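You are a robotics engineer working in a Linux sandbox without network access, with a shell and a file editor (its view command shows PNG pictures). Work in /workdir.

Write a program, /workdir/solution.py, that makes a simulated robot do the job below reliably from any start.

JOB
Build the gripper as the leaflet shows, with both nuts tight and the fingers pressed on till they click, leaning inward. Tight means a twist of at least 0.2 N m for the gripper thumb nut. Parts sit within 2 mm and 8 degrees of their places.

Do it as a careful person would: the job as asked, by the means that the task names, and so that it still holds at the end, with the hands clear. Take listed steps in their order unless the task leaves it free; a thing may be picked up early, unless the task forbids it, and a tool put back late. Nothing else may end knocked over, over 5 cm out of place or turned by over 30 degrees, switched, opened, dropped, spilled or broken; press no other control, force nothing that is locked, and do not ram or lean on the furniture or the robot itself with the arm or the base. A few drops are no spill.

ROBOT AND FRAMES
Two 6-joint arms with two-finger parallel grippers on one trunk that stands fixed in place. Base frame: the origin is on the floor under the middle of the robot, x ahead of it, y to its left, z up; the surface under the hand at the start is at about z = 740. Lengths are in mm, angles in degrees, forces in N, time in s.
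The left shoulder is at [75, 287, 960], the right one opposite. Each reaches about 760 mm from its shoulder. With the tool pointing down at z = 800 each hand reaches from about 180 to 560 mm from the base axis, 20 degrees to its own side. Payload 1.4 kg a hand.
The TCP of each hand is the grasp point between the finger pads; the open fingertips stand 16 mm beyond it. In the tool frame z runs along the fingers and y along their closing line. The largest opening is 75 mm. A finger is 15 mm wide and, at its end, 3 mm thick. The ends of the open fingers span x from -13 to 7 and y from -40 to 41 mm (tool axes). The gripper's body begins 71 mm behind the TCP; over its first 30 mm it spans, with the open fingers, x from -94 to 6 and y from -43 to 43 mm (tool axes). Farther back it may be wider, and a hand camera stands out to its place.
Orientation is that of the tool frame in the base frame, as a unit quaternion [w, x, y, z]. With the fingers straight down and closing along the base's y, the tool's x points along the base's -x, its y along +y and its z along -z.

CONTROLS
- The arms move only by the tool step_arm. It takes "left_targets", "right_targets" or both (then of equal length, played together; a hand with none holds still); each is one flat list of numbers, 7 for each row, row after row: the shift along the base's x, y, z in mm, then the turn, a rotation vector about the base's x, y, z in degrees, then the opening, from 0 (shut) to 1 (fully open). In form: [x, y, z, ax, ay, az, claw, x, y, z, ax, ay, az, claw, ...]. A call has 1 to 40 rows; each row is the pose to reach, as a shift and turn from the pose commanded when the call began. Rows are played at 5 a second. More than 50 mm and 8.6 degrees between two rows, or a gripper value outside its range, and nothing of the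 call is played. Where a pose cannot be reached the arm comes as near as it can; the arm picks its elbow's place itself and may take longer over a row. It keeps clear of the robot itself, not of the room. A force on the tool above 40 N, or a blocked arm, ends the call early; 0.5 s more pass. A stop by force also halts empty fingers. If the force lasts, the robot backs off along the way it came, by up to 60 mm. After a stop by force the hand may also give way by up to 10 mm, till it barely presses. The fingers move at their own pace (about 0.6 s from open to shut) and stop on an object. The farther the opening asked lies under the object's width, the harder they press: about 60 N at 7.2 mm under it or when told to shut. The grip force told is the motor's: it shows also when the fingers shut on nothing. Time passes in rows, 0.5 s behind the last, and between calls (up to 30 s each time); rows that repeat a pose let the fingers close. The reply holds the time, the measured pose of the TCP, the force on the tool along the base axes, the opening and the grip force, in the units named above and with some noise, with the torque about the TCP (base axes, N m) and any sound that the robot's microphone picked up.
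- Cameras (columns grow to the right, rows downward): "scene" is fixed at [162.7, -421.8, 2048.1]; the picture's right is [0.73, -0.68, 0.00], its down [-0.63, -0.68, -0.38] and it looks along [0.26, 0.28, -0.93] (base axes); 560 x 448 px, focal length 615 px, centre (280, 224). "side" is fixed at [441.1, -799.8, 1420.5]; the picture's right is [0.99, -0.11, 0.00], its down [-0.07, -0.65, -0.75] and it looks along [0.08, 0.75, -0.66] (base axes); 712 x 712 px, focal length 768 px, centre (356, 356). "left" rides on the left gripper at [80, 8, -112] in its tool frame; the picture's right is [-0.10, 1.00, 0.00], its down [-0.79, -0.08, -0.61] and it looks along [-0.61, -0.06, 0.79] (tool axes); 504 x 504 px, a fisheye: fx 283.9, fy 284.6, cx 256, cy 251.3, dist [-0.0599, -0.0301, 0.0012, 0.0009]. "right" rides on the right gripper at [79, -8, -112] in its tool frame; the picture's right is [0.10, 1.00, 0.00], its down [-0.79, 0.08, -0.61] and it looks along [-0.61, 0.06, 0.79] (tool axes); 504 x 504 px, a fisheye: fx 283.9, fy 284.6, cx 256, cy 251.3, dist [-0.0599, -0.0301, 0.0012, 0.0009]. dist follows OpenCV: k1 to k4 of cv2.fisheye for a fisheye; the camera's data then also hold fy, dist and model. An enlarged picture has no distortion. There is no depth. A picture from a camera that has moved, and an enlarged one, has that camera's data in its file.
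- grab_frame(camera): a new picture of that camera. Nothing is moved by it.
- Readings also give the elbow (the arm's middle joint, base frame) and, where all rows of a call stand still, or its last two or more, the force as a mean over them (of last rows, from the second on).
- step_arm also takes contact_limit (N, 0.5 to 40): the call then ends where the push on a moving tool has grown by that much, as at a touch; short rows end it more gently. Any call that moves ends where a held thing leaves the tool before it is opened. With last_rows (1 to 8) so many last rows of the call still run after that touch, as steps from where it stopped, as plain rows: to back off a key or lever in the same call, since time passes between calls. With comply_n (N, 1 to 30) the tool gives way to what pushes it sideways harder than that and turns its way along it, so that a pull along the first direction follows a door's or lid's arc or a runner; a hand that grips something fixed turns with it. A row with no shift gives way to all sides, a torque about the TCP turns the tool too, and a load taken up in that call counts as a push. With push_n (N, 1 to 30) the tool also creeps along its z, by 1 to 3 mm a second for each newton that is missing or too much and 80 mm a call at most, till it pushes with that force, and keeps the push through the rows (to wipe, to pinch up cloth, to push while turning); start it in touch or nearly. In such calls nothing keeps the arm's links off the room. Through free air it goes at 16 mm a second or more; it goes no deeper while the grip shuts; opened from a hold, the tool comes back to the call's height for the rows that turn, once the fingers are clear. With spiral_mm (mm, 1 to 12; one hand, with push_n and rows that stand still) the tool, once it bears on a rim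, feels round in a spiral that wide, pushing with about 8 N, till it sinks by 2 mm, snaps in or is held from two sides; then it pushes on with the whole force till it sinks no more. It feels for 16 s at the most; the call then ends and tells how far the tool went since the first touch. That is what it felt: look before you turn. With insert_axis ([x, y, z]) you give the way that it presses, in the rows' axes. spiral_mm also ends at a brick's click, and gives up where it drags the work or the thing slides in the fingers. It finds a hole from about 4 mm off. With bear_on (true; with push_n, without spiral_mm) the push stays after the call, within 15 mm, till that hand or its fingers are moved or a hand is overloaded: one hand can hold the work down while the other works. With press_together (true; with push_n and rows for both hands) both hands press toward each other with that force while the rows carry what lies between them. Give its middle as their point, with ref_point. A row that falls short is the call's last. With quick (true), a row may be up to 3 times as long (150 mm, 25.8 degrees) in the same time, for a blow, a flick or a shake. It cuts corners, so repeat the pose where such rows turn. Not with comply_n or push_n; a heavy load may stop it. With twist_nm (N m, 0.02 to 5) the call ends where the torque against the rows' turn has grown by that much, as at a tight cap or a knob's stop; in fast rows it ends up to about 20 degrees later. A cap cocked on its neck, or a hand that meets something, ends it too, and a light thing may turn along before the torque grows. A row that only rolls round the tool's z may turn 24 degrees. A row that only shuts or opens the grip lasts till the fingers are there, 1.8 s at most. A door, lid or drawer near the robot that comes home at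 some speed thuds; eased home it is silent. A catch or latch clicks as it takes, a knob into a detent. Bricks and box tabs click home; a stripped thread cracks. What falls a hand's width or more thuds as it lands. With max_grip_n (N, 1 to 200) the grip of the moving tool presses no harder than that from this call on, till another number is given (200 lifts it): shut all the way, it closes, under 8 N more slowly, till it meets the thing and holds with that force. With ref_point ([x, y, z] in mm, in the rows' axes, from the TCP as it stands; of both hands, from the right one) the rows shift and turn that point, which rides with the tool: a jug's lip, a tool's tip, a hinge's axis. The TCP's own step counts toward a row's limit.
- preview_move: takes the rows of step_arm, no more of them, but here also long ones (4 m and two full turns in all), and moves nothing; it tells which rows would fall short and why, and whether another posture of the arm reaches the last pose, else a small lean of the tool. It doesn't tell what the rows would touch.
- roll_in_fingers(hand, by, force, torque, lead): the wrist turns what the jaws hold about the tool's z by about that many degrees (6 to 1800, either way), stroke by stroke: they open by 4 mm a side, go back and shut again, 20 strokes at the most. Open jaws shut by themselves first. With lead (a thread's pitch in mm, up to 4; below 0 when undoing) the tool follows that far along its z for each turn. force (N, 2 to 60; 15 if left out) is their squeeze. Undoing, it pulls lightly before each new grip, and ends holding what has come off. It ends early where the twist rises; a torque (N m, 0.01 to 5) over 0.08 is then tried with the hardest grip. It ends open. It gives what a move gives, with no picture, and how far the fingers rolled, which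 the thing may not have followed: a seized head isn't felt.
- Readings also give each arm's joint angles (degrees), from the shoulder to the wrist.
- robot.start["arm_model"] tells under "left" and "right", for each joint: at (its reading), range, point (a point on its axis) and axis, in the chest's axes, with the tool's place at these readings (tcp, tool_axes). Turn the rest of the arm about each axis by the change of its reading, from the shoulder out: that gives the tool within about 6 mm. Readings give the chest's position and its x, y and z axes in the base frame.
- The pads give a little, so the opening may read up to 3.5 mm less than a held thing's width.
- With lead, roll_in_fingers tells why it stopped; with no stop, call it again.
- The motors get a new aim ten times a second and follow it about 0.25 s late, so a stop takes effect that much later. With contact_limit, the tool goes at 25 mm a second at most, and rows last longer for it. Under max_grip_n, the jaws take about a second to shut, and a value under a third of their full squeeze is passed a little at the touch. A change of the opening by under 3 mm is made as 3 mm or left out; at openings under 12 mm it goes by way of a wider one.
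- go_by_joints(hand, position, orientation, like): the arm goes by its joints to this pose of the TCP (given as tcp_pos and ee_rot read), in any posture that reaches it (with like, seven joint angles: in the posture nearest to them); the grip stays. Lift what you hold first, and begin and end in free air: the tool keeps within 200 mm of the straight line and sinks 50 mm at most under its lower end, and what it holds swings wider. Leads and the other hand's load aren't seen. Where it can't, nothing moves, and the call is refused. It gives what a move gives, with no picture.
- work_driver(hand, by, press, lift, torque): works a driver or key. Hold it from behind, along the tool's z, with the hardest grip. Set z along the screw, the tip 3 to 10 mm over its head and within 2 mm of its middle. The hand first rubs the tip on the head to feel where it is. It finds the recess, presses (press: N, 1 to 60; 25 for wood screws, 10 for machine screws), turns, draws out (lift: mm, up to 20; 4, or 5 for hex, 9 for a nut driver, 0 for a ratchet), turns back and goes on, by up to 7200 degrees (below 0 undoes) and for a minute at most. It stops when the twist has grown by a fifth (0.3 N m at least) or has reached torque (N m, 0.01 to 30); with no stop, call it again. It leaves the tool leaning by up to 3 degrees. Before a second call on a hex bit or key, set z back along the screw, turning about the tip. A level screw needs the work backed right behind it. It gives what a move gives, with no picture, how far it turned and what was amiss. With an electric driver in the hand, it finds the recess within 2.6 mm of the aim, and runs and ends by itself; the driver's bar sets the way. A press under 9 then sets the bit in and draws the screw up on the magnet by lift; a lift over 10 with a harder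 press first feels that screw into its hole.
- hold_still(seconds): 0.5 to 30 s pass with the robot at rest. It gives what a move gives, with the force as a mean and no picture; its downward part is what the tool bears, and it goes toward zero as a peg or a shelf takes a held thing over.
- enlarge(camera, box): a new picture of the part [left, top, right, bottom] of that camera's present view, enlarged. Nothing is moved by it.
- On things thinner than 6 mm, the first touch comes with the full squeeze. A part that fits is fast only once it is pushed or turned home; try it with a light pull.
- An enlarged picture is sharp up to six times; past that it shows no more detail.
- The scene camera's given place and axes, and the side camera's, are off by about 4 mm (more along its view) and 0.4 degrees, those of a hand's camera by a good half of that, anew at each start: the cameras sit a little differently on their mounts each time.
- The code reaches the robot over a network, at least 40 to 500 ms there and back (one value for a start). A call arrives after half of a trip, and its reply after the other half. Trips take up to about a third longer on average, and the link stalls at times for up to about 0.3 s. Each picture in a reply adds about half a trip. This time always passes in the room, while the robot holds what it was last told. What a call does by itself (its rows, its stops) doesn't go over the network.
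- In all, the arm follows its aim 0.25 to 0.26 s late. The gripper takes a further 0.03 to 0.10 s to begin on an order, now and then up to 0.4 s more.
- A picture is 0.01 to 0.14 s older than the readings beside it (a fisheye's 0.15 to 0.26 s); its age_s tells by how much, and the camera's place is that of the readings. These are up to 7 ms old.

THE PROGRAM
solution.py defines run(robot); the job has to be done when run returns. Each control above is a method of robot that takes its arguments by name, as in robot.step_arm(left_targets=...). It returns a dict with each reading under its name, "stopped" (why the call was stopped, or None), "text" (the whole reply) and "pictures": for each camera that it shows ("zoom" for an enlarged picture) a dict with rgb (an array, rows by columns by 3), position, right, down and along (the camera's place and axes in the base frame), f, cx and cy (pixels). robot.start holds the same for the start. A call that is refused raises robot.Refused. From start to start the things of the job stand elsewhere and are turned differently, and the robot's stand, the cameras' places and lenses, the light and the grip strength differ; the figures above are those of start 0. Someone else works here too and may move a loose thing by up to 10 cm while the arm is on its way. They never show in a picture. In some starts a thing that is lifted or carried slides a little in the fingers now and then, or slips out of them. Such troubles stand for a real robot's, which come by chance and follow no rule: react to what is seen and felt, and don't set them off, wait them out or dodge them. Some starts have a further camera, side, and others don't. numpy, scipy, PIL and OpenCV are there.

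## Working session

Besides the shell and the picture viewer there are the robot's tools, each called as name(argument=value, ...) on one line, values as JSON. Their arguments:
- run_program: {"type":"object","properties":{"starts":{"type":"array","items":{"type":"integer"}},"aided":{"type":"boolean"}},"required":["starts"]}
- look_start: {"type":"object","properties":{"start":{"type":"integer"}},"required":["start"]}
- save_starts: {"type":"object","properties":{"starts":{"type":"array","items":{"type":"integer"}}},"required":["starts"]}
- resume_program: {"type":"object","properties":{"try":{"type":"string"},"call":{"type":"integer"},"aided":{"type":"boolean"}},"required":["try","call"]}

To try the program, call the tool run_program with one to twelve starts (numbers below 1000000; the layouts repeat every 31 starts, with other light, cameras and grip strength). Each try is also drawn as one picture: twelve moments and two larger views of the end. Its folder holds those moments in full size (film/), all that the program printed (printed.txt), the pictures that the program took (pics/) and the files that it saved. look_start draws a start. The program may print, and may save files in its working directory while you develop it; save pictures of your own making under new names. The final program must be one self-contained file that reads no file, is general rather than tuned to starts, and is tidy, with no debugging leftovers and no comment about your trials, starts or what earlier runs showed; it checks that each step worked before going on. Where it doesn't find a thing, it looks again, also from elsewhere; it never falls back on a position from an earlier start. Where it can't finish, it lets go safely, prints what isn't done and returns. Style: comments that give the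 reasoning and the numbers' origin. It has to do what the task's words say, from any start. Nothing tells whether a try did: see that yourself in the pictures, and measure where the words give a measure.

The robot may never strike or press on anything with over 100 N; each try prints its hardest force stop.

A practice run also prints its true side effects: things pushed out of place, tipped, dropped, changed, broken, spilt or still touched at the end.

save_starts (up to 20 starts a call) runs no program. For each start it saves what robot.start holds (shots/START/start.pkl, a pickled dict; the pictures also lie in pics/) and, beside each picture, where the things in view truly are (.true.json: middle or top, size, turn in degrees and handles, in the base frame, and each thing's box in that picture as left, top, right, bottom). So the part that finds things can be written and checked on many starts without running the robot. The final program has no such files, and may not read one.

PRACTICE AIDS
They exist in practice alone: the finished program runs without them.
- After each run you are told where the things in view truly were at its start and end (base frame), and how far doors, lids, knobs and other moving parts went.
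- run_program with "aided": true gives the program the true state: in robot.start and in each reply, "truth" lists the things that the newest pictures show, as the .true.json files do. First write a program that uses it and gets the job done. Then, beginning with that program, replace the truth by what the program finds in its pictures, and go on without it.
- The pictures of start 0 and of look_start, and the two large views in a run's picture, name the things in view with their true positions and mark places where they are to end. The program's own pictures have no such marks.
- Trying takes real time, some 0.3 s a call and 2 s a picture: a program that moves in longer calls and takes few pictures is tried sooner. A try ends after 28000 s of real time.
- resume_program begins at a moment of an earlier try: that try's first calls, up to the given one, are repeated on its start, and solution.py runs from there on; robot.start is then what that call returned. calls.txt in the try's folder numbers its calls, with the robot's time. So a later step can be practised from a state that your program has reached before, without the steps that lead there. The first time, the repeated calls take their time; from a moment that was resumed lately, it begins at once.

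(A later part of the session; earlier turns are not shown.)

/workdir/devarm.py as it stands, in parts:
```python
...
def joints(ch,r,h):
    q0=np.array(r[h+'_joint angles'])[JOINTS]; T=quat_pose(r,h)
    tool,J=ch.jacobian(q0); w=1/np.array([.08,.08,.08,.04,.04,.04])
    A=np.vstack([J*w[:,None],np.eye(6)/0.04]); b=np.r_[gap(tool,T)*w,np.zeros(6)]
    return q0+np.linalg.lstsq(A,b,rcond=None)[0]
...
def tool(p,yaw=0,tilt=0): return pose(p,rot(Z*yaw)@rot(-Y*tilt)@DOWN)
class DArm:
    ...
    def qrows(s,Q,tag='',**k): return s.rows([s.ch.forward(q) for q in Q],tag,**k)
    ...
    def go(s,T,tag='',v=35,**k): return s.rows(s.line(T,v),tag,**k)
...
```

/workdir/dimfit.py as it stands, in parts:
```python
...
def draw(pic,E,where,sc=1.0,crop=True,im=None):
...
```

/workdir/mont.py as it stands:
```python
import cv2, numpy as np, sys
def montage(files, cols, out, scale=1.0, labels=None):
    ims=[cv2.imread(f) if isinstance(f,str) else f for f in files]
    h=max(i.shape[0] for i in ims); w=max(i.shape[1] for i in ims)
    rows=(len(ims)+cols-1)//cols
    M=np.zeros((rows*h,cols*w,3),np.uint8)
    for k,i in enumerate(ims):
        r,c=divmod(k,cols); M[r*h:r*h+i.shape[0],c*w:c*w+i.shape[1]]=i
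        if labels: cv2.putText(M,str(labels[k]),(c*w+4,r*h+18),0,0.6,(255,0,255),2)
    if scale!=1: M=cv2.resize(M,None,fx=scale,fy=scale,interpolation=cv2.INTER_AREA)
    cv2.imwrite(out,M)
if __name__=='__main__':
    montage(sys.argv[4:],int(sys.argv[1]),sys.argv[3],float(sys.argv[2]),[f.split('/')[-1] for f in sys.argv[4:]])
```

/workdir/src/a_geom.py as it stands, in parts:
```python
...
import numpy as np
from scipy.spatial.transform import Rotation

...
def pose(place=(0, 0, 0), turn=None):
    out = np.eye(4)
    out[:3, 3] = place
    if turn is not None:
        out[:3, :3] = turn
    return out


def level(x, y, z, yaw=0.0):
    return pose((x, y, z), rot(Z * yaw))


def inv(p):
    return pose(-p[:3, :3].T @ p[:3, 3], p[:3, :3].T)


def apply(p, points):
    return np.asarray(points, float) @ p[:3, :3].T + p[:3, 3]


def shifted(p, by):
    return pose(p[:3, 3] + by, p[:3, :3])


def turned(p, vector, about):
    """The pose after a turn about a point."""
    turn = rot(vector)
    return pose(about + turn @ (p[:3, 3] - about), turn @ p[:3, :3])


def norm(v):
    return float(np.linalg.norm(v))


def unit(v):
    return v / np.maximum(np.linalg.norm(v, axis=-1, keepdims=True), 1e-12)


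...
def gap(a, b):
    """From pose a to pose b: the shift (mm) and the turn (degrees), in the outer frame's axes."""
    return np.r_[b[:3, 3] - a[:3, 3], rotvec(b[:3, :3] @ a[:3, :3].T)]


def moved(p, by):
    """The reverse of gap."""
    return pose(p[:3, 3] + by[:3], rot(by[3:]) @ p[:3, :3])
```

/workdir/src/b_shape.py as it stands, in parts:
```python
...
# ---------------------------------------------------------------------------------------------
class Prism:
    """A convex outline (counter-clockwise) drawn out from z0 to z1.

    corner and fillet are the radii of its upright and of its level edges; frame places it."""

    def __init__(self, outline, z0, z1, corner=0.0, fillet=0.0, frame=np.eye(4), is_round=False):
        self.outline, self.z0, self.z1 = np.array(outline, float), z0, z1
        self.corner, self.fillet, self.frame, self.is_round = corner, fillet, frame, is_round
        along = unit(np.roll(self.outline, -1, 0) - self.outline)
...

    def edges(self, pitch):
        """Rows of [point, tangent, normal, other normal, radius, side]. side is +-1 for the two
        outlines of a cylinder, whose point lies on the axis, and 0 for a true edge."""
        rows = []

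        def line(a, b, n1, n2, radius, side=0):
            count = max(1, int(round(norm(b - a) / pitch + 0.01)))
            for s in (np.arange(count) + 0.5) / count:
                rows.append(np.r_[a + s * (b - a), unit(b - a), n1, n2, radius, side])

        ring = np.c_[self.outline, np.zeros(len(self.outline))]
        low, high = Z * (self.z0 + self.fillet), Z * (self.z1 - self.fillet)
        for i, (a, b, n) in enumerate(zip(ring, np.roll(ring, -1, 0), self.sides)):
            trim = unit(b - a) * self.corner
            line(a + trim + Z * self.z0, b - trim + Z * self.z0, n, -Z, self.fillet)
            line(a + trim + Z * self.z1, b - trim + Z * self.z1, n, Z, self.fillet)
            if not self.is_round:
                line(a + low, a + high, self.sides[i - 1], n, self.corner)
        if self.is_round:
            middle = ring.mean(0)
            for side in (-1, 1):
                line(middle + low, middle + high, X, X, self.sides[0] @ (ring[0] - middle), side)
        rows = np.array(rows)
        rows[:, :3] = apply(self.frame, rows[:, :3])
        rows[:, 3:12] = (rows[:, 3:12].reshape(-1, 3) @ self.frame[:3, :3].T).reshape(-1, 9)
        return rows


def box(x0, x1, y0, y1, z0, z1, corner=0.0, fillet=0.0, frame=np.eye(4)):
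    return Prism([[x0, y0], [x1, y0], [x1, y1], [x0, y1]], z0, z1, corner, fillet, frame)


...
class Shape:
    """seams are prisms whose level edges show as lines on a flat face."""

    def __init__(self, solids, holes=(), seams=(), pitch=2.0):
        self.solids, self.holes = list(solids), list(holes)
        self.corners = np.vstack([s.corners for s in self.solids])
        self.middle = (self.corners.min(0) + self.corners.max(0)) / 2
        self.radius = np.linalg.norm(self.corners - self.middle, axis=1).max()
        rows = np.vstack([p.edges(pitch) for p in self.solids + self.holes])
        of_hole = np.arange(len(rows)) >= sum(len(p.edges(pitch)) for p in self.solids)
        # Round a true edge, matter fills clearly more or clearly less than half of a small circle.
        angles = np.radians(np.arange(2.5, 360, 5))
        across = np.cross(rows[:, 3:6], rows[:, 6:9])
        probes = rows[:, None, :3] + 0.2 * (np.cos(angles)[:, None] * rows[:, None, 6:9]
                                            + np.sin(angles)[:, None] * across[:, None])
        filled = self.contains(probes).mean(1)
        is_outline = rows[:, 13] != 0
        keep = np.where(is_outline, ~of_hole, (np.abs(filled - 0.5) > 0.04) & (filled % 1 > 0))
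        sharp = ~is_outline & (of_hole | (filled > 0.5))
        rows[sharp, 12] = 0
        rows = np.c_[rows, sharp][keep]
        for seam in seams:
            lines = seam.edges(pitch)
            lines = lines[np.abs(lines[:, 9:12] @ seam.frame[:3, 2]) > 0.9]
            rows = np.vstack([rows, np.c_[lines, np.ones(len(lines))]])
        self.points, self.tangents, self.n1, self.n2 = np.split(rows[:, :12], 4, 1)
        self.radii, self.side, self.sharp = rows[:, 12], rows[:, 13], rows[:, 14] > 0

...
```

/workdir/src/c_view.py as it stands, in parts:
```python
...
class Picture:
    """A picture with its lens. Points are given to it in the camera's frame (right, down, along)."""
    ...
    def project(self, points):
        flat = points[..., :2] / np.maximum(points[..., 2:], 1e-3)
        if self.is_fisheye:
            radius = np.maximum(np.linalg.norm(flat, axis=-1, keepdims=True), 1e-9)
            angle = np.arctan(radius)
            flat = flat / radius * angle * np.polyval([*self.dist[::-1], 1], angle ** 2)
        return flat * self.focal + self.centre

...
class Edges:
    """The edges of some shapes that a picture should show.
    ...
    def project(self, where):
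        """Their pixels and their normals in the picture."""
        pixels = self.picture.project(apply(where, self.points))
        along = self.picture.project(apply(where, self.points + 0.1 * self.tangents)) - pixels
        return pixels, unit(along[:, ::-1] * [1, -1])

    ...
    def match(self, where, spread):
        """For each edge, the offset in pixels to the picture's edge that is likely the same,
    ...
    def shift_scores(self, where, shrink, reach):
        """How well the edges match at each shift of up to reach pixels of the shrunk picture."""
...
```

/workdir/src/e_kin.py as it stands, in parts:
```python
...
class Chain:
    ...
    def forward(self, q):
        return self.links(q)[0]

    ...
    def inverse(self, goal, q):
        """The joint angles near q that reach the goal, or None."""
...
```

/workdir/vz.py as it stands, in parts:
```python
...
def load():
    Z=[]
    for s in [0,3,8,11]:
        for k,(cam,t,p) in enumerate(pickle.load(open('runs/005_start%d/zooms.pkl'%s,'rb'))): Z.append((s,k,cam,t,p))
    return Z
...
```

run_program(starts=[11,40])

```text
start 11: the program crashed; ended at 63 s after 61 calls; force stops 0; side effects: none; picture: runs/006_start11/film.png
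truly, at the start (base frame, mm): gripper body middle [453.0, -5.0, 784.0], turned -26.0 degrees; servo motor middle [545.0, 180.0, 770.0], turned -90.0 degrees; guide frame middle [618.0, 245.0, 752.0], turned -90.0 degrees; brass pinion middle [545.0, 278.0, 749.0], turned 6.0 degrees; slotted cover middle [622.0, -245.0, 755.0], turned -90.0 degrees; brass spacer middle [545.0, 325.0, 750.0], turned -90.0 degrees; toothed slider middle [479.0, 266.0, 759.0], turned -90.0 degrees; rubber fingertip middle [564.0, -263.0, 757.0], turned -51.0 degrees; brass spacer middle [477.0, 325.0, 750.0], turned -90.0 degrees; toothed slider middle [479.0, 178.0, 759.0], turned -90.0 degrees; rubber fingertip middle [590.0, -147.0, 757.0], turned 99.0 degrees; gripper thumb nut middle [545.0, -320.0, 751.0], turned -90.0 degrees; gripper finger middle [540.0, -207.0, 754.0], turned -21.0 degrees; gripper thumb nut middle [498.0, -286.0, 751.0], turned -65.0 degrees; gripper finger middle [477.0, -177.0, 772.0], turned -90.0 degrees; gripper finger tray middle [550.0, -245.0, 746.0], turned -90.0 degrees
truly, at the end (base frame, mm): gripper body middle [453.0, -5.0, 784.0], turned -26.0 degrees; servo motor middle [545.0, 180.0, 770.0], turned -90.0 degrees; guide frame middle [618.0, 245.0, 752.0], turned -90.0 degrees; brass pinion middle [545.0, 278.0, 749.0], turned 6.0 degrees; slotted cover middle [622.0, -245.0, 755.0], turned -90.0 degrees; brass spacer middle [545.0, 325.0, 750.0], turned -90.0 degrees; toothed slider middle [479.0, 266.0, 759.0], turned -90.0 degrees; rubber fingertip middle [564.0, -263.0, 757.0], turned -51.0 degrees; brass spacer middle [477.0, 325.0, 750.0], turned -90.0 degrees; toothed slider middle [479.0, 178.0, 759.0], turned -90.0 degrees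; rubber fingertip middle [590.0, -147.0, 757.0], turned 99.0 degrees; gripper thumb nut middle [545.0, -320.0, 751.0], turned -90.0 degrees; gripper finger middle [540.0, -207.0, 754.0], turned -21.0 degrees; gripper thumb nut middle [498.0, -286.0, 751.0], turned -65.0 degrees; gripper finger middle [477.0, -177.0, 772.0], turned -90.0 degrees; gripper finger tray middle [550.0, -245.0, 746.0], turned -90.0 degrees
Traceback (most recent call last):
  File "solution.py", line 17, in run
    A.qrows([q0+sgn*3*(1-(i+1)/n) for i in range(n)],'back%d'%n)
    ~~~~~~~^^^^^^^^^^^^^^^^^^^^^^^^^^^^^^^^^^^^^^^^^^^^^^^^^^^^^
  File "/workdir/devarm.py", line 25, in qrows
    def qrows(s,Q,tag='',**k): return s.rows([s.ch.forward(q) for q in Q],tag,**k)
                                      ~~~~~~^^^^^^^^^^^^^^^^^^^^^^^^^^^^^^^^^^^^^^
  File "/workdir/devarm.py", line 21, in rows
    s.r=s.robot.step_arm(**{s.h+'_targets':rows},**k)
        ~~~~~~~~~~~~~~~~^^^^^^^^^^^^^^^^^^^^^^^^^^^^^
Refused: row 1 steps farther than a row can; nothing moved

start 40: the program crashed; ended at 65 s after 61 calls; force stops 0; side effects: none; picture: runs/006_start40/film.png
truly, at the start (base frame, mm): gripper body middle [557.0, 13.0, 784.0], turned 27.0 degrees; servo motor middle [545.0, 180.0, 770.0], turned -90.0 degrees; guide frame middle [618.0, 245.0, 752.0], turned -90.0 degrees; brass pinion middle [545.0, 243.0, 749.0], turned -90.0 degrees; slotted cover middle [622.0, -245.0, 755.0], turned -90.0 degrees; brass spacer middle [545.0, 325.0, 750.0], turned -90.0 degrees; toothed slider middle [479.0, 266.0, 759.0], turned -90.0 degrees; rubber fingertip middle [545.0, -250.0, 757.0], turned -90.0 degrees; brass spacer middle [477.0, 325.0, 750.0], turned -90.0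 degrees; toothed slider middle [479.0, 178.0, 759.0], turned -90.0 degrees; rubber fingertip middle [490.0, -248.0, 757.0], turned 83.0 degrees; gripper thumb nut middle [545.0, -320.0, 751.0], turned -90.0 degrees; gripper finger middle [545.0, -177.0, 772.0], turned -90.0 degrees; gripper thumb nut middle [477.0, -320.0, 751.0], turned -90.0 degrees; gripper finger middle [509.0, -159.0, 754.0], turned 66.0 degrees; gripper drive tray middle [550.0, 245.0, 746.0], turned -90.0 degrees
truly, at the end (base frame, mm): gripper body middle [557.0, 13.0, 784.0], turned 27.0 degrees; servo motor middle [545.0, 180.0, 770.0], turned -90.0 degrees; guide frame middle [618.0, 245.0, 752.0], turned -90.0 degrees; brass pinion middle [545.0, 243.0, 749.0], turned -90.0 degrees; slotted cover middle [622.0, -245.0, 755.0], turned -90.0 degrees; brass spacer middle [545.0, 325.0, 750.0], turned -90.0 degrees; toothed slider middle [479.0, 266.0, 759.0], turned -90.0 degrees; rubber fingertip middle [545.0, -250.0, 757.0], turned -90.0 degrees; brass spacer middle [477.0, 325.0, 750.0], turned -90.0 degrees; toothed slider middle [479.0, 178.0, 759.0], turned -90.0 degrees; rubber fingertip middle [490.0, -248.0, 757.0], turned 83.0 degrees; gripper thumb nut middle [545.0, -320.0, 751.0], turned -90.0 degrees; gripper finger middle [545.0, -177.0, 772.0], turned -90.0 degrees; gripper thumb nut middle [477.0, -320.0, 751.0], turned -90.0 degrees; gripper finger middle [509.0, -159.0, 754.0], turned 66.0 degrees; gripper finger tray middle [550.0, -245.0, 746.0], turned -90.0 degrees
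Traceback (most recent call last):
  File "solution.py", line 17, in run
    A.qrows([q0+sgn*3*(1-(i+1)/n) for i in range(n)],'back%d'%n)
    ~~~~~~~^^^^^^^^^^^^^^^^^^^^^^^^^^^^^^^^^^^^^^^^^^^^^^^^^^^^^
  File "/workdir/devarm.py", line 25, in qrows
    def qrows(s,Q,tag='',**k): return s.rows([s.ch.forward(q) for q in Q],tag,**k)
                                      ~~~~~~^^^^^^^^^^^^^^^^^^^^^^^^^^^^^^^^^^^^^^
  File "/workdir/devarm.py", line 21, in rows
    s.r=s.robot.step_arm(**{s.h+'_targets':rows},**k)
        ~~~~~~~~~~~~~~~~^^^^^^^^^^^^^^^^^^^^^^^^^^^^^
Refused: row 1 steps farther than a row can; nothing moved
```

```bash
cd /workdir; cat > solution.py <<'EOF'
import sys; sys.path.insert(0,'/workdir')
from devarm import *
import pickle
CAM={'left':[80,8,-112],'right':[79,-8,-112]}
def run(robot):
    log=[]; rng=np.random.default_rng(0); pics=[]
    try: main(robot,log,rng,pics)
    finally: pickle.dump((log,pics,{k:v for k,v in robot.start.items()}),open('log.pkl','wb'))
def main(robot,log,rng,pics):
    L=DArm(robot,'left',log); R=DArm(robot,'right',log)
    L.go(tool([260,430,980])); R.go(tool([260,-430,980]))
    A=R
    A.go(tool([380,0,900],30)); q0=A.qc.copy()
    amp=np.array([.1,.1,.1,.2,.2,.2]); q=q0.copy()
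    for sgn,n in((1,14),(-1,22),(1,14)):
        for i in range(n):
            q=q+sgn*amp; A.qrows([q],'ramp')
    sg=np.array([1,1,-1,1,1,1])
    for n in (1,3,8):
        for sgn in (1,-1,1,-1):
            A.qrows([q0+sg*sgn*3*(i+1)/2 for i in range(2)],'away')
            A.qrows([q0+sg*sgn*3*(1-(i+1)/n) for i in range(n)],'back%d'%n)
            A.qrows([q0],'wait')
    for a0,n,hold in ((1.0,12,1),(1.0,24,1),(.7,12,2),(1.4,24,1)):
        for k in range(4):
            qq=q0+rng.normal(0,.3,6)
            A.qrows([qq+sg*amp*10*a0*(1-i/n)*(-1)**i*(-1)**k for i in range(n) for _ in range(hold)]+[qq],'dither%g_%d_%d'%(a0,n,hold))
    b=[t for t in robot.start['truth'] if t['name']=='gripper body'][0]['centre']
    for A,s in ((R,-1),(L,1)):
        n=0
        while n<22:
            yaw=-s*35+rng.uniform(-85,85); tilt=rng.choice([0,0,15,30,45])
            T=tool([0,0,0],yaw,tilt); c=T[:3,:3]@[80,0,-112]; d=T[:3,:3]@unit(np.array([-.35,0,.93]))
            z=rng.uniform(865,930); t=(z+c[2]-790)/-d[2]
            p=np.array([b[0],b[1],790])-t*d-c+np.r_[rng.normal(0,25,2),0]
            if t>330: continue
            T=tool(p,yaw,tilt); q=A.ch.inverse(T,A.q)
            if q is None or np.any(q<A.ch.limits[:,0]+5) or np.any(q>A.ch.limits[:,1]-5) or q[2]<30 or p[0]<230: continue
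            if abs(q[5]-A.q[5])>130: continue
            n+=1
            Q0=A.qc.copy(); m=int(np.ceil(np.abs(gap(A.cmd,T)/[25,25,25,4,4,4]).max()))+1
            mid=moved(A.cmd,gap(A.cmd,T)/2); 
            A.go(T,'pose',v=25)
            for rep in range(2 if n%3==0 else 1):
                if rep:
                    dq=rng.choice([-1,1],6)*2.0; qc=A.qc.copy()
                    A.qrows([qc+dq/2,qc+dq,qc+dq,qc+dq/2,qc],'wiggle')
                r=robot.hold_still(seconds=0.5); A.r=r; A.q=joints(A.ch,r,A.h)
                p1=robot.grab_frame(camera=A.h)['pictures'][A.h]
                pics.append(dict(h=A.h,q=A.q,qc=A.qc,r={k:v for k,v in r.items() if k not in('pictures','truth')},pic=p1,rep=rep))
        A.go(shifted(A.cmd,[0,0,30])); A.go(tool([260,s*430,980]))
EOF
```

```text
(no output)
```

run_program(starts=[11,38], aided=true)

```text
start 11: the program ran to its end; ended at 414 s after 283 calls; force stops 0; side effects: none; picture: runs/007_start11/film.png
truly, at the start (base frame, mm): gripper body middle [453.0, -5.0, 784.0], turned -26.0 degrees; servo motor middle [545.0, 180.0, 770.0], turned -90.0 degrees; guide frame middle [618.0, 245.0, 752.0], turned -90.0 degrees; brass pinion middle [545.0, 278.0, 749.0], turned 6.0 degrees; slotted cover middle [622.0, -245.0, 755.0], turned -90.0 degrees; brass spacer middle [545.0, 325.0, 750.0], turned -90.0 degrees; toothed slider middle [479.0, 266.0, 759.0], turned -90.0 degrees; rubber fingertip middle [564.0, -263.0, 757.0], turned -51.0 degrees; brass spacer middle [477.0, 325.0, 750.0], turned -90.0 degrees; toothed slider middle [479.0, 178.0, 759.0], turned -90.0 degrees; rubber fingertip middle [590.0, -147.0, 757.0], turned 99.0 degrees; gripper thumb nut middle [545.0,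 -320.0, 751.0], turned -90.0 degrees; gripper finger middle [540.0, -207.0, 754.0], turned -21.0 degrees; gripper thumb nut middle [498.0, -286.0, 751.0], turned -65.0 degrees; gripper finger middle [477.0, -177.0, 772.0], turned -90.0 degrees; gripper finger tray middle [550.0, -245.0, 746.0], turned -90.0 degrees
truly, at the end (base frame, mm): gripper body middle [453.0, -5.0, 784.0], turned -26.0 degrees; servo motor middle [545.0, 180.0, 770.0], turned -90.0 degrees; guide frame middle [618.0, 245.0, 752.0], turned -90.0 degrees; brass pinion middle [545.0, 278.0, 749.0], turned 6.0 degrees; slotted cover middle [622.0, -245.0, 755.0], turned -90.0 degrees; brass spacer middle [545.0, 325.0, 750.0], turned -90.0 degrees; toothed slider middle [479.0, 266.0, 759.0], turned -90.0 degrees; rubber fingertip middle [564.0, -263.0, 757.0], turned -51.0 degrees; brass spacer middle [477.0, 325.0, 750.0], turned -90.0 degrees; toothed slider middle [479.0, 178.0, 759.0], turned -90.0 degrees; rubber fingertip middle [590.0, -147.0, 757.0], turned 99.0 degrees; gripper thumb nut middle [545.0, -320.0, 751.0], turned -90.0 degrees; gripper finger middle [540.0, -207.0, 754.0], turned -21.0 degrees; gripper thumb nut middle [498.0, -286.0, 751.0], turned -65.0 degrees; gripper finger middle [477.0, -177.0, 772.0], turned -90.0 degrees; gripper drive tray middle [550.0, 245.0, 746.0], turned -90.0 degrees

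start 38: the program ran to its end; ended at 382 s after 283 calls; force stops 0; side effects: none; picture: runs/007_start38/film.png
truly, at the start (base frame, mm): gripper body middle [466.0, 34.0, 784.0], turned 23.0 degrees; servo motor middle [545.0, 230.0, 770.0], turned -90.0 degrees; guide frame middle [618.0, 295.0, 752.0], turned -90.0 degrees; brass pinion middle [526.0, 289.0, 749.0], turned 172.0 degrees; slotted cover middle [622.0, -195.0, 755.0], turned -90.0 degrees; brass spacer middle [545.0, 375.0, 750.0], turned -90.0 degrees; toothed slider middle [479.0, 316.0, 759.0], turned -90.0 degrees; rubber fingertip middle [510.0, -215.0, 757.0], turned -145.0 degrees; brass spacer middle [477.0, 375.0, 750.0], turned -90.0 degrees; toothed slider middle [482.0, 207.0, 759.0], turned 12.0 degrees; rubber fingertip middle [640.0, -93.0, 757.0], turned -25.0 degrees; gripper thumb nut middle [557.0, -188.0, 751.0], turned 102.0 degrees; gripper finger middle [551.0, -235.0, 754.0], turned -16.0 degrees; gripper thumb nut middle [504.0, -121.0, 751.0], turned -149.0 degrees; gripper finger middle [492.0, -164.0, 754.0], turned -2.0 degrees; gripper drive tray middle [550.0, 295.0, 746.0], turned -90.0 degrees
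truly, at the end (base frame, mm): gripper body middle [466.0, 34.0, 784.0], turned 23.0 degrees; servo motor middle [545.0, 230.0, 770.0], turned -90.0 degrees; guide frame middle [618.0, 295.0, 752.0], turned -90.0 degrees; brass pinion middle [526.0, 289.0, 749.0], turned 172.0 degrees; slotted cover middle [622.0, -195.0, 755.0], turned -90.0 degrees; brass spacer middle [545.0, 375.0, 750.0], turned -90.0 degrees; toothed slider middle [479.0, 316.0, 759.0], turned -90.0 degrees; rubber fingertip middle [510.0, -215.0, 757.0], turned -145.0 degrees; brass spacer middle [477.0, 375.0, 750.0], turned -90.0 degrees; toothed slider middle [482.0, 207.0, 759.0], turned 12.0 degrees; rubber fingertip middle [640.0, -93.0, 757.0], turned -25.0 degrees; gripper thumb nut middle [557.0, -188.0, 751.0], turned 102.0 degrees; gripper finger middle [551.0, -235.0, 754.0], turned -16.0 degrees; gripper thumb nut middle [504.0, -121.0, 751.0], turned -149.0 degrees; gripper finger middle [492.0, -164.0, 754.0], turned -2.0 degrees; gripper drive tray middle [550.0, 295.0, 746.0], turned -90.0 degrees
```

```bash
cd /workdir; cat > an1.py <<'EOF'
from devarm import *
import pickle
from mont import montage
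np.set_printoptions(precision=2,suppress=True,linewidth=170)
for s in (11,38):
    log,pics,st=pickle.load(open('runs/007_start%d/log.pkl'%s,'rb'))
    ramp=np.array([l['qc']-l['q'] for l in log if l['tag']=='ramp'])
    print(s,'ramp cmd-q x100'); 
    for j in range(6): print(' '.join('%d'%round(v*100) for v in ramp[:36,j]))
    ch=Chain(st,'right')
    for l in log:
        if l['tag'][:4] in('back','dith') and (s==11 or l['tag'] in('back3','dither1_12_1','dither1.4_24_1')): print(l['tag'],l['qc']-l['q'],gap(ch.forward(l['q']),ch.forward(l['qc']))[:3])
    if s==11: montage([p['pic']['rgb'][:,:,::-1] for p in pics[:24:3]],4,'pics/m.png',0.8)
EOF
python3 an1.py
```

```text
11 ramp cmd-q x100
13 20 17 19 14 20 26 25 26 37 34 24 26 21 16 6 -7 -15 -1 -22 -13 -18 -25 -31 -23 -31 -23 -32 -29 -24 -22 -28 -35 -34 -27 -24
47 50 46 52 46 46 25 25 35 46 50 64 68 78 65 45 27 21 16 -2 -5 -13 -18 -24 -37 -43 -45 -61 -59 -62 -72 -73 -78 -91 -94 -95
6 5 24 35 37 -37 18 -48 -46 -32 -52 -54 -44 -56 -64 -12 -24 -53 -61 -34 -58 -20 25 -4 -11 -18 -29 -13 -8 -34 -36 -41 -15 -19 5 27
-10 21 5 14 3 30 -19 39 38 57 63 31 33 28 30 -14 -7 17 5 26 13 15 1 -6 5 -2 -20 -8 12 -10 -9 -14 2 -5 -27 -5
-1 30 30 23 17 31 27 51 51 69 62 24 31 31 22 11 -19 -16 -13 -37 -38 -34 -38 -39 -41 -39 -45 -42 -32 -31 -32 -52 -28 -48 -40 -32
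37 55 27 53 22 47 26 36 56 45 63 25 47 27 8 -11 -22 -35 -33 -40 -30 -20 -44 -24 -41 -33 -50 -42 -56 -26 -51 -48 -34 -45 -51 -44
back1 [-0.24 -0.83 -1.05  0.42 -0.61 -0.34] [ 2.63  1.95 10.21]
back1 [ 0.21  1.26 -0.72  0.46  0.19  0.2 ] [-1.14  0.58 -6.3 ]
back1 [-0.32 -1.08 -0.28  0.01 -0.42 -0.32] [2.64 0.43 8.98]
back1 [ 0.31  1.01 -0.39  0.12  0.17  0.41] [-1.45  1.61 -5.93]
back3 [-0.29 -1.29  0.58 -0.45 -0.64 -0.68] [1.32 0.03 7.1 ]
back3 [ 0.16  0.76 -0.31  0.25  0.21  0.29] [-1.    0.19 -4.28]
back3 [-0.21 -1.79  1.46 -1.   -0.7  -0.42] [0.35 0.44 7.14]
back3 [ 0.05  1.05 -0.85  0.56  0.29  0.17] [ 0.12 -0.36 -4.23]
back8 [-0.36 -1.39  0.66 -0.57 -0.48 -0.78] [ 2.28 -0.56  7.4 ]
back8 [0.27 0.49 0.11 0.09 0.41 0.28] [-1.73 -0.02 -4.01]
back8 [-0.32 -0.87 -0.08  0.21 -0.5  -0.32] [ 1.13 -0.67  6.88]
back8 [ 0.4   0.39 -0.01  0.07  0.63  0.62] [-1.63  0.83 -2.9 ]
dither1_12_1 [-0.04  0.03 -0.52  0.46 -0.19  0.06] [-0.11  0.28  2.07]
dither1_12_1 [-0.04 -0.06  0.15 -0.24  0.02  0.18] [ 0.58  0.17 -0.26]
dither1_12_1 [-0.03 -0.23  0.17 -0.07  0.12 -0.11] [ 0.32 -0.59  0.99]
dither1_12_1 [ 0.02 -0.02 -0.58  0.43 -0.13  0.11] [-0.06  0.81  2.61]
dither1_24_1 [-0.09 -0.05  0.07 -0.28 -0.22  0.  ] [ 0.73  0.62 -0.09]
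dither1_24_1 [-0.06 -0.21  0.02  0.08 -0.14  0.04] [-0.1  -0.14  1.56]
dither1_24_1 [-0.07 -0.06  0.6  -0.32  0.01  0.08] [-0.28 -0.96 -1.95]
dither1_24_1 [-0.05 -0.19 -0.07 -0.   -0.15 -0.06] [0.33 0.37 1.69]
dither0.7_12_2 [-0.    0.    0.04 -0.14 -0.05  0.  ] [ 0.25  0.36 -0.26]
dither0.7_12_2 [-0.01 -0.04 -0.03  0.05 -0.07  0.08] [-0.16  0.13  0.47]
dither0.7_12_2 [-0.24 -0.09 -0.11 -0.02 -0.22 -0.14] [ 1.31 -0.51  1.05]
dither0.7_12_2 [-0.09  0.1  -0.69  0.2   0.02 -0.  ] [1.81 0.62 1.94]
dither1.4_24_1 [ 0.01 -0.1  -0.5   0.18  0.13  0.14] [1.08 0.75 2.65]
dither1.4_24_1 [ 0.04 -0.13 -0.04  0.07 -0.07  0.01] [-0.35  0.4   1.19]
dither1.4_24_1 [ 0.05 -0.12 -0.46  0.09  0.07 -0.11] [1.03 1.07 2.56]
dither1.4_24_1 [-0.11 -0.06 -0.49  0.38 -0.02  0.09] [ 0.76 -0.22  2.53]
38 ramp cmd-q x100
8 17 26 24 30 14 25 17 27 17 28 25 23 27 20 15 4 1 -12 -6 -15 -15 -22 -18 -35 -16 -23 -14 -25 -27 -32 -21 -30 -21 -29 -15
86 97 82 71 82 55 75 58 78 72 67 84 64 72 66 53 35 24 14 7 -11 -15 -25 -39 -43 -60 -68 -67 -78 -94 -90 -95 -87 -61 -79 -56
-75 -77 -37 -16 -15 36 -67 -24 -26 -15 9 6 -7 1 -14 -14 2 6 -27 -25 33 -6 44 7 13 18 4 -18 -27 -4 -13 -24 -38 -15 -17 -34
60 61 51 23 52 0 50 -11 27 19 12 41 22 38 19 14 -30 -35 11 -9 -51 -13 -42 -22 -12 -48 -50 12 -11 -15 -22 -38 -21 13 -14 12
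29 50 65 44 62 44 66 42 59 40 61 40 30 53 27 18 -2 -17 -30 -43 -65 -41 -57 -35 -71 -34 -55 -29 -52 -35 -52 -30 -50 -32 -49 -24
29 48 36 22 46 54 57 37 57 18 44 58 27 45 26 3 -18 -22 -21 -28 -54 -30 -54 -25 -48 -44 -34 -57 -44 -22 -45 -51 -43 -11 -35 -45
back3 [-0.22 -1.66  0.81 -0.99 -0.68 -0.33] [2.13 1.93 8.46]
back3 [ 0.18  1.25 -0.64  0.63  0.4   0.45] [-1.38 -0.49 -6.4 ]
back3 [-0.19 -1.04  0.32 -0.3  -0.4  -0.37] [1.26 0.35 6.29]
back3 [ 0.17  0.83 -0.64  0.42  0.33  0.45] [-0.56  0.44 -3.49]
dither1_12_1 [-0.05  0.28 -0.07  0.08 -0.07  0.05] [-0.2  -0.31 -1.7 ]
dither1_12_1 [-0.01  0.26 -0.35  0.13  0.01 -0.02] [ 0.44  0.28 -0.55]
dither1_12_1 [-0.01 -0.04 -0.42  0.28 -0.08 -0.11] [0.3  0.33 2.04]
dither1_12_1 [-0.1   0.2   0.01 -0.1  -0.07  0.05] [ 0.5  -0.3  -1.57]
dither1.4_24_1 [-0.11 -0.09 -0.71  0.44 -0.13 -0.03] [1.1  0.34 3.58]
dither1.4_24_1 [-0.08  0.22 -0.18  0.14 -0.02  0.2 ] [ 0.21 -0.35 -0.82]
dither1.4_24_1 [-0.09 -0.01 -0.19  0.06 -0.14  0.09] [0.55 0.2  0.86]
dither1.4_24_1 [-0.15 -0.08  0.09 -0.04  0.01  0.06] [ 0.72 -0.84  0.24]
```

View /workdir/pics/m.png

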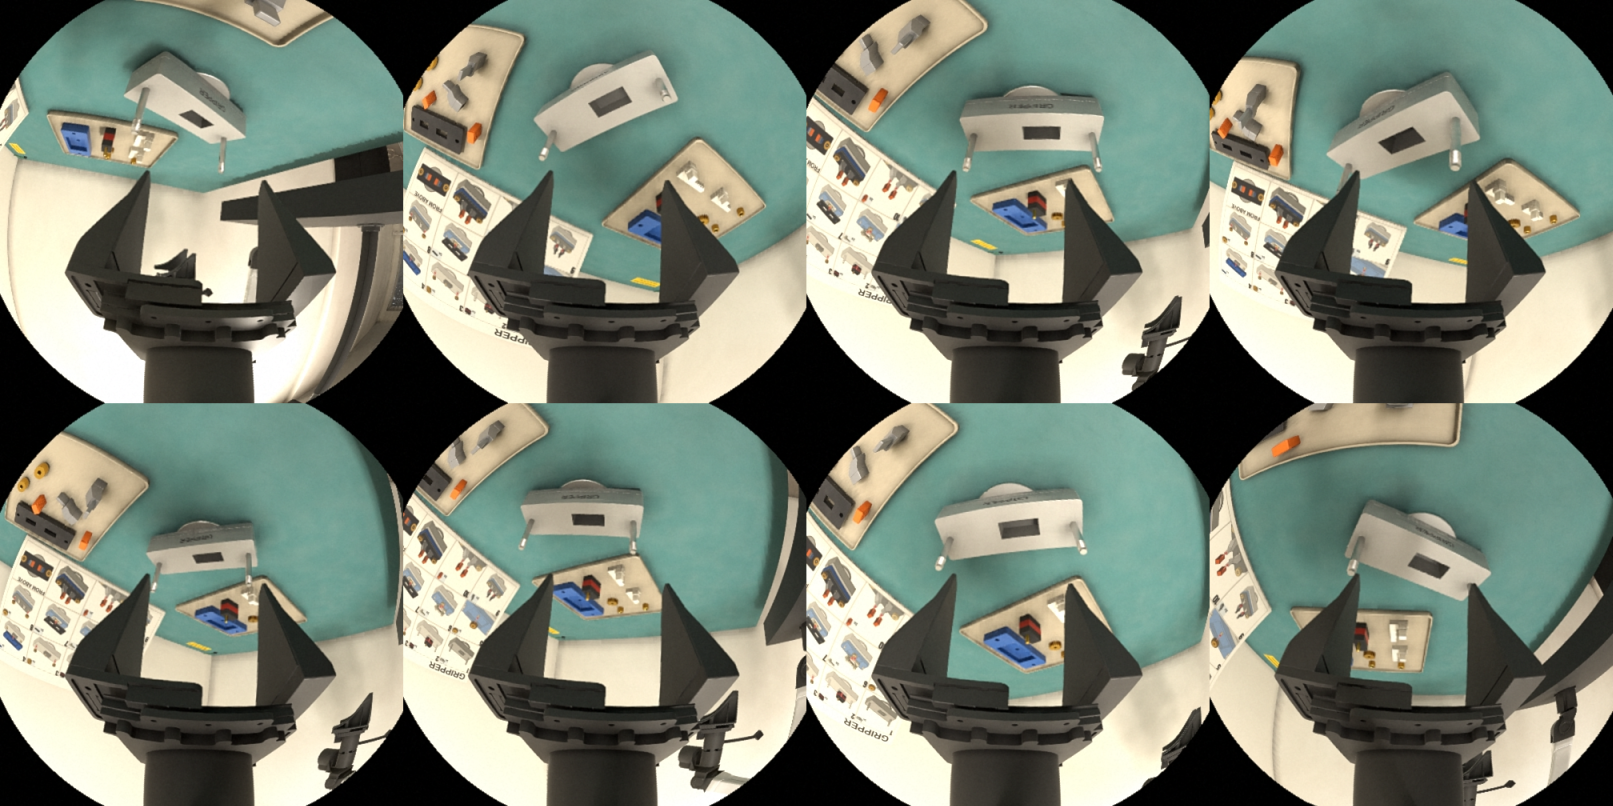

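```bash
cd /workdir; cat >> src/c_view.py <<'EOF'
class Fit:
    """A pose found in pictures. quality (0 to 1) is the share of its edges that were found."""

    def __init__(self, where, offset, information, quality, count):
        self.where, self.offset, self.information = where, offset, information
        self.quality, self.count = quality, count


def displaced(by, about):
    """The motion that turns by by[3:] about a point and then shifts by by[:3]."""
    return shifted(turned(np.eye(4), by[3:], about), by[:3])


def refine(pictures, where, parts, screens, doubt, about, offset=np.zeros(6), spreads=(4, 3, 2, 1.3)):
    """Pulls the parts onto the pictures' edges. The pictures are of one camera at one place.

    doubt is the 6 x 6 covariance of the parts' displacement from where, about that point."""
    prior = np.linalg.inv(doubt)
    information, quality = np.zeros((6, 6)), np.zeros(1)
    for number, spread in enumerate(spreads):
        if number in (0, len(spreads) - 1):
            now = where @ displaced(offset, about)
            seen = [e for e in (Edges(p, now, parts, screens) for p in pictures) if len(e) >= 6]
        for _ in range(2 if seen else 0):
            now = where @ displaced(offset, about)
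            information, pull, quality = np.zeros((6, 6)), np.zeros(6), []
            for edges in seen:
                miss, trust, sure, normals = edges.match(now, spread)
                rates = edges.rates(now, normals, about)
                # Neighbours on an edge share their errors, so many points count as some 60.
                trust = trust * min(1.0, 60 / len(edges)) / (0.4 * spread) ** 2
                information += rates.T @ (rates * trust[:, None])
                pull += rates.T @ (miss * trust)
                quality.append(sure)
            offset = offset + 1.2 * np.linalg.solve(information + prior, pull - prior @ offset)
            quality = np.concatenate(quality)
    return Fit(where @ displaced(offset, about), offset, information, float(quality.mean()),
               len(quality))


def locate(pictures, where, parts, screens, doubt, about, tries=3):
    """Like refine, but first searches all that the doubt allows, in the first picture."""
    picture = pictures[0]
    edges = Edges(picture, where, parts, screens, most=150)
    if len(edges) < 6:
        return Fit(where, np.zeros(6), np.zeros((6, 6)), 0.0, 0)
    # What each of six independent one-sigma displacements does in the picture: a shift of the
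    # whole, which is searched at once, and a rest, whose largest two ways are tried step by step.
    root = np.linalg.cholesky(doubt)
    flow = np.stack([edges.rates(where, np.tile(axis, (len(edges), 1)), about) @ root
                     for axis in np.eye(2)], 1)
    shift = flow.mean(0)
    unshift = shift.T @ np.linalg.inv(shift @ shift.T + 0.25 * np.eye(2))
    rest = (flow @ (np.eye(6) - unshift @ shift)).reshape(-1, 6) / np.sqrt(len(edges))
    _, sizes, ways = np.linalg.svd(rest, full_matrices=False)
    pixels, _ = edges.project(where)
    span = 3 * np.linalg.norm(shift, axis=1).max()
    shrink = int(np.clip(round(max(span / 30, np.ptp(pixels, axis=0).max() / 110)), 1, 5))
    reach = int(np.clip(span / shrink + 2, 3, 45))
    cells = np.stack(np.meshgrid(*[np.arange(-reach, reach + 1)] * 2), -1) * shrink
    counts = [int(min(limit, 2.6 * size / (1.3 * shrink))) for size, limit in zip(sizes, (6, 2))]
    peaks = []
    for a in np.arange(-counts[0], counts[0] + 1) * 2.6 / (counts[0] + 0.5):
        for b in np.arange(-counts[1], counts[1] + 1) * 2.6 / (counts[1] + 0.5):
            base = (np.eye(6) - unshift @ shift) @ (a * ways[0] + b * ways[1])
            sigmas = base + cells @ unshift.T
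            scores = edges.shift_scores(where @ displaced(root @ base, about), shrink, reach)
            scores = (scores - 0.004 * np.sum(sigmas ** 2, -1)).astype(np.float32)
            is_peak = scores >= cv2.dilate(scores, np.ones((5, 5)))
            for k in np.argsort(-scores[is_peak])[:2]:
                peaks.append((scores[is_peak][k], sigmas[is_peak][k]))
    peaks.sort(key=lambda peak: -peak[0])
    starts = []
    for score, sigmas in peaks:
        apart = [np.sqrt(np.mean((flow @ (sigmas - other)) ** 2)) for other in starts]
        if len(starts) < tries and score > 0.7 * peaks[0][0] and min(apart, default=99) > 2.5 * shrink:
            starts.append(sigmas)
    spreads = (2 * shrink + 2, 1.5 * shrink + 1.5, shrink + 1, 2, 1.3)
    fits = [refine(pictures, where, parts, screens, doubt, about, root @ sigmas, spreads)
            for sigmas in starts or [np.zeros(6)]]
    return max(fits, key=lambda fit: fit.quality - 0.003 * fit.offset @ np.linalg.solve(doubt, fit.offset))


def doubts(*sigmas):
    return np.diag(np.square(np.array(sigmas, float)))


EOF
python3 - <<'EOF'
s=open('/workdir/src/b_shape.py').read()
old=s[s.index('class Prism:'):s.index('    def edges(self, pitch):')]
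new='''class Solid:
    """The convex hull of some corners."""

    def __init__(self, corners):
        self.corners = np.array(corners, float)
        planes = np.unique(np.round(ConvexHull(self.corners).equations, 5), axis=0)
        self.normals, self.offsets = planes[:, :3], -planes[:, 3]

    def depth(self, points):
        """How far points lie inside; negative outside."""
        return np.min(self.offsets - points @ self.normals.T, -1)

    def crossing(self, start, ways, grow):
        """Where the rays start + t * ways enter and leave the solid, grown by so many mm."""
        rate = ways @ self.normals.T
        rate = np.where(np.abs(rate) < 1e-9, 1e-9, rate)
        t = (self.offsets + grow - self.normals @ start) / rate
        return np.where(rate < 0, t, -np.inf).max(1), np.where(rate > 0, t, np.inf).min(1)

    def edges(self, pitch):
        """Rows of [point, tangent, normal, other normal, radius, side]. side is +-1 for the two
        outlines of a cylinder, whose point lies on the axis, and 0 for a true edge."""
        on_face = np.abs(self.corners @ self.normals.T - self.offsets) < 0.01
        rows = []
        for i, j in zip(*np.triu_indices(len(self.corners), 1)):
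            faces = self.normals[on_face[i] & on_face[j]]
            if len(faces) == 2:
                rows += edge_rows(self.corners[i], self.corners[j], *faces, pitch)
        return np.array(rows)


def edge_rows(a, b, n1, n2, pitch, radius=0.0, side=0):
    count = max(1, int(round(norm(b - a) / pitch + 0.01)))
    return [np.r_[a + s * (b - a), unit(b - a), n1, n2, radius, side]
            for s in (np.arange(count) + 0.5) / count]


class Prism(Solid):
    """A convex outline (counter-clockwise) drawn out from z0 to z1.

    corner and fillet are the radii of its upright and of its level edges; frame places it."""

    def __init__(self, outline, z0, z1, corner=0.0, fillet=0.0, frame=np.eye(4), is_round=False):
        super().__init__(apply(frame, [[*p, z] for z in (z0, z1) for p in outline]))
        self.outline, self.z0, self.z1 = np.array(outline, float), z0, z1
        self.corner, self.fillet, self.frame, self.is_round = corner, fillet, frame, is_round

'''
s=s.replace(old,new)
old=s[s.index('''    def edges(self, pitch):
        """Rows of [point, tangent, normal, other normal, radius, side]. side is +-1 for the two
        outlines of a cylinder, whose point lies on the axis, and 0 for a true edge."""
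        rows = []'''):s.index('        rows = np.array(rows)\n        rows[:, :3]')]
new='''    def edges(self, pitch):
        ring = np.c_[self.outline, np.zeros(len(self.outline))]
        sides = np.cross(unit(np.roll(ring, -1, 0) - ring), Z)
        low, high = Z * (self.z0 + self.fillet), Z * (self.z1 - self.fillet)
        rows = []
        for i, (a, b, n) in enumerate(zip(ring, np.roll(ring, -1, 0), sides)):
            trim = unit(b - a) * self.corner
            for z, up in ((self.z0, -Z), (self.z1, Z)):
                rows += edge_rows(a + trim + Z * z, b - trim + Z * z, n, up, pitch, self.fillet)
            if not self.is_round:
                rows += edge_rows(a + low, a + high, sides[i - 1], n, pitch, self.corner)
        if self.is_round:
            middle = ring.mean(0)
            radius = sides[0] @ (ring[0] - middle)
            for side in (-1, 1):
                rows += edge_rows(middle + low, middle + high, X, X, pitch, radius, side)
'''
s=s.replace(old,new)
s=s.replace('''    def __init__(self, solids, holes=(), seams=(), pitch=2.0):''','''    def __init__(self, solids, holes=(), seams=(), pitch=2.0):''')
open('/workdir/src/b_shape.py','w').write(s)
s=open('/workdir/src/a_geom.py').read()
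s=s.replace("from scipy.spatial.transform","from scipy.spatial import ConvexHull\nfrom scipy.spatial.transform")
open('/workdir/src/a_geom.py','w').write(s)
EOF
cat > an2.py <<'EOF'
from devarm import *
from dimfit import draw
import pickle,time
from mont import montage
np.set_printoptions(precision=2,suppress=True,linewidth=170)
NAMES={'gripper body':'body','guide frame':'frame','slotted cover':'cover','servo motor':'servo','gripper thumb nut':'nut','rubber fingertip':'tip','brass spacer':'spacer'}
JAW=Shape([Solid([[x,y,16] for x in(-11,4) for y in(0,3)]+[[x,y,-62] for x in(-70,7) for y in(0,26)])],pitch=3)
PALM=Shape([box(-94,8,-62,62,-250,-62)],pitch=50)
MIR=np.diag([1,-1,1,1.])
JAW2=Shape([Solid(JAW.solids[0].corners*[1,-1,1])],pitch=3)
for s in (11,38):
    log,pics,st=pickle.load(open('runs/007_start%d/log.pkl'%s,'rb'))
    parts=[]
    for t in st['truth']:
        if t['name'] in NAMES: parts.append((SHAPES[NAMES[t['name']]],level(*t['centre'][:2],t['foot_top_z'][0],t['yaw'])))
        if 'tray' in t['name']:
            y=t['centre'][1]
            parts+= [(SHAPES['tray'],level(550,y,740,-90)),(SHAPES['tray'],level(550,y-490,740,-90))]
    ims=[]; out=[]
    for k,p in enumerate(pics):
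        pic=Picture(p['pic']); ch=Chain(st,p['h']); T=ch.forward(p['q'])
        scr=[(JAW,T@pose([0,37.5,0])),(JAW2,T@pose([0,-37.5,0])),(PALM,T)]
        t0=time.time(); ab=apply(T,[-44,0,-100])
        where=inv(pic.told)
        # the screens ride with the camera: good enough to leave them where they are read
        f=locate([pic],where,parts,scr,doubts(6,6,6,3,3,3),ab)
        scr2=[(a,inv(f.where)@where@b) for a,b in scr]
        f=refine([pic],f.where,parts,scr2,doubts(6,6,6,3,3,3),ab,spreads=(2,1.5,1,1))
        C=inv(f.where); Tt=C@where@T
        out.append(dict(h=p['h'],q=p['q'],qc=p['qc'],C=C,told=pic.told,Q=f.quality,rep=p['rep'],T=T,info=f.information,ab=ab))
        if k<14 or 29<=k<36: print(s,p['h'][0],p['rep'],'%.2f'%f.quality,f.count,'%.1fs'%(time.time()-t0),gap(T,Tt),np.round(p['q']).astype(int))
        if k%10==0 and s==11: ims.append(draw(pic,Edges(pic,f.where,parts,scr2),f.where,1,False))
    print('Q',np.array([o['Q'] for o in out]))
    pickle.dump((out,{k:v for k,v in st.items() if k!='pictures'}),open('cal%d.pkl'%s,'wb'))
    if s==11: montage(ims,3,'pics/m.png')
EOF
python3 an2.py
```

```text
11 r 0 0.66 772 0.1s [ 7.26  1.13 -2.21  0.33 -1.74  4.65] [ 16  41  74  65  46 -91]
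11 r 0 0.68 779 0.1s [ 6.81 -2.45 -4.73 -0.3  -0.27  5.35] [ 24  33  78  66  60 -83]
11 r 0 0.57 616 0.1s [  2.69 -13.8   -5.82  -3.75   2.99   6.26] [40 50 49 66 95 19]
11 r 1 0.57 610 0.2s [  1.48 -12.33  -5.53  -3.88   3.08   6.58] [40 51 47 67 95 19]
11 r 0 0.55 731 0.2s [  3.17 -15.11 -10.39  -7.45   4.07   4.35] [ 63  41  72  65 135  88]
11 r 0 0.56 638 0.1s [-3.96 -8.99 -5.41 -3.14  4.12  6.15] [ 39  46  55  75 105  76]
11 r 0 0.57 732 0.1s [ 2.67 -9.23 -9.65 -4.17  0.97  6.16] [ 33  24  97  31  84 -11]
11 r 1 0.56 736 0.1s [ 2.81 -9.17 -9.41 -4.22  1.03  6.14] [ 33  24  97  30  84 -11]
11 r 0 0.62 755 0.1s [ 2.6  -8.17 -4.88 -2.67  2.11  6.49] [ 30  40  64  61  85 -17]
11 r 0 0.61 563 0.1s [  2.94 -15.02 -10.56  -5.6    2.39   6.02] [ 46  32  92  30 104  26]
11 r 0 0.63 631 0.1s [  4.61 -13.67 -12.51  -7.26   1.48   5.34] [ 50   1 132   8 112  25]
11 r 1 0.44 639 0.1s [  2.1  -15.65  -3.4   -5.82   2.09   5.88] [ 50   1 134   7 112  25]
11 r 0 0.61 722 0.1s [  2.51 -10.97  -8.01  -4.72   1.29   6.3 ] [ 38   4 118  28  91   2]
11 r 0 0.58 715 0.1s [  0.27 -13.96  -8.7   -5.69   3.58   5.65] [ 50  24  96  48 117  63]
11 l 0 0.58 694 0.1s [ 0.82 10.3  -3.83 -0.06  3.16  1.57] [ 44  12 105  35 100  19]
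11 l 0 0.61 665 0.1s [-0.08  8.37 -0.49 -0.33  3.35  1.9 ] [34 42 58 65 94 12]
11 l 0 0.62 692 0.1s [ 3.6  11.3   0.29  0.2   3.06  2.68] [ 41  46  62  68 104  75]
11 l 1 0.63 675 0.2s [ 1.65  9.48 -0.1   0.33  3.1   2.48] [ 41  47  62  68 104  76]
11 l 0 0.59 616 0.1s [ 3.71  9.33  2.58 -0.36  3.23  2.56] [28 55 48 76 91 68]
11 l 0 0.60 628 0.1s [ 4.69 11.38  2.71  0.03  3.4   2.69] [34 48 54 78 90 76]
11 l 0 0.56 635 0.1s [-1.74  6.74 -4.87 -0.68  3.89  0.81] [ 31 -14 144   9  71 -21]
Q [0.66 0.68 0.57 0.57 0.55 0.56 0.57 0.56 0.62 0.61 0.63 0.44 0.61 0.58 0.54 0.53 0.6  0.67 0.54 0.55 0.67 0.59 0.6  0.6  0.66 0.69 0.6  0.59 0.63 0.58 0.61 0.62 0.63
 0.59 0.6  0.56 0.57 0.58 0.59 0.65 0.65 0.56 0.65 0.6  0.59 0.62 0.63 0.62 0.62 0.52 0.65 0.54 0.54 0.64 0.7  0.63 0.61 0.55]
38 r 0 0.57 756 0.1s [-0.48 -3.62  2.01  0.39  2.78 -3.37] [ 20  46  66  65  45 -85]
38 r 0 0.58 759 0.1s [ 0.31 -5.41  1.88  0.28  2.06 -4.11] [ 28  40  67  67  60 -79]
38 r 0 0.60 693 0.2s [-1.74 -4.08  1.9   0.78  3.   -2.97] [ 27  36  90  32  51 -57]
38 r 1 0.61 665 0.2s [-0.87 -6.68  1.84  0.79  3.04 -3.23] [ 26  36  91  31  51 -56]
38 r 0 0.61 718 0.1s [-1.89 -4.34  0.68  2.33  1.6  -3.7 ] [36 30 88 33 85 -9]
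38 r 0 0.65 735 0.1s [ 0.07 -3.99  0.68  0.28  2.27 -4.02] [ 31  57  45  74  61 -81]
38 r 0 0.59 695 0.1s [-1.66 -2.55  0.7   2.55  1.59 -3.65] [45 18 99 34 97 13]
38 r 1 0.58 709 0.1s [-1.65 -2.71  0.86  2.58  1.52 -3.63] [ 45  17 100  34  97  12]
38 r 0 0.56 657 0.1s [-1.26 -3.91  2.09  0.65  2.2  -3.65] [ 30  42  66  59  63 -64]
38 r 0 0.60 770 0.1s [-0.07 -2.47 -0.78  2.84  0.64 -3.73] [ 47  31  82  44 110  39]
38 r 0 0.61 759 0.1s [-1.49 -3.42  2.52  1.21  2.11 -3.7 ] [ 23  41  63  61  64 -59]
38 r 1 0.60 761 0.1s [-0.36 -6.03  2.61  1.22  2.16 -3.99] [ 23  41  64  61  63 -59]
38 r 0 0.59 742 0.1s [-0.89 -3.15 -0.71  3.46  0.92 -2.76] [ 46  20 112   8 111  22]
38 r 0 0.57 675 0.1s [-1.43 -3.1   1.63  0.95  1.51 -4.29] [ 37  48  50  72  80 -46]
38 l 0 0.53 583 0.1s [ 1.7   7.03 -2.46  1.95  2.04 -1.07] [ 32  53  50  72 104  71]
38 l 0 0.57 673 0.1s [ 2.59  8.73 -4.63  2.42  1.51 -0.99] [ 40  42  63  66 102  48]
38 l 0 0.61 603 0.1s [-0.44  5.63 -2.66  2.03  1.39 -1.32] [ 32  55  47  69  78 -56]
38 l 1 0.62 552 0.1s [-0.56  6.05 -3.74  2.04  1.56 -1.34] [ 32  57  47  69  78 -57]
38 l 0 0.60 657 0.1s [ 2.51  7.92 -3.82  2.03  1.66 -1.12] [ 40  48  60  73  89 -79]
38 l 0 0.60 516 0.1s [ 0.87  4.46 -1.1   1.49  1.77 -1.43] [32 50 50 81 90  3]
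38 l 0 0.58 733 0.1s [ 2.22  8.41 -5.81  2.48  1.71 -1.1 ] [ 39  31  85  40 107  33]
Q [0.57 0.58 0.6  0.61 0.61 0.65 0.59 0.58 0.56 0.6  0.61 0.6  0.59 0.57 0.63 0.63 0.51 0.61 0.62 0.63 0.53 0.54 0.61 0.61 0.6  0.6  0.59 0.6  0.6  0.53 0.57 0.61 0.62
 0.6  0.6  0.58 0.58 0.57 0.57 0.57 0.57 0.58 0.55 0.57 0.58 0.56 0.54 0.57 0.56 0.46 0.57 0.53 0.54 0.56 0.58 0.57 0.57 0.53]
```

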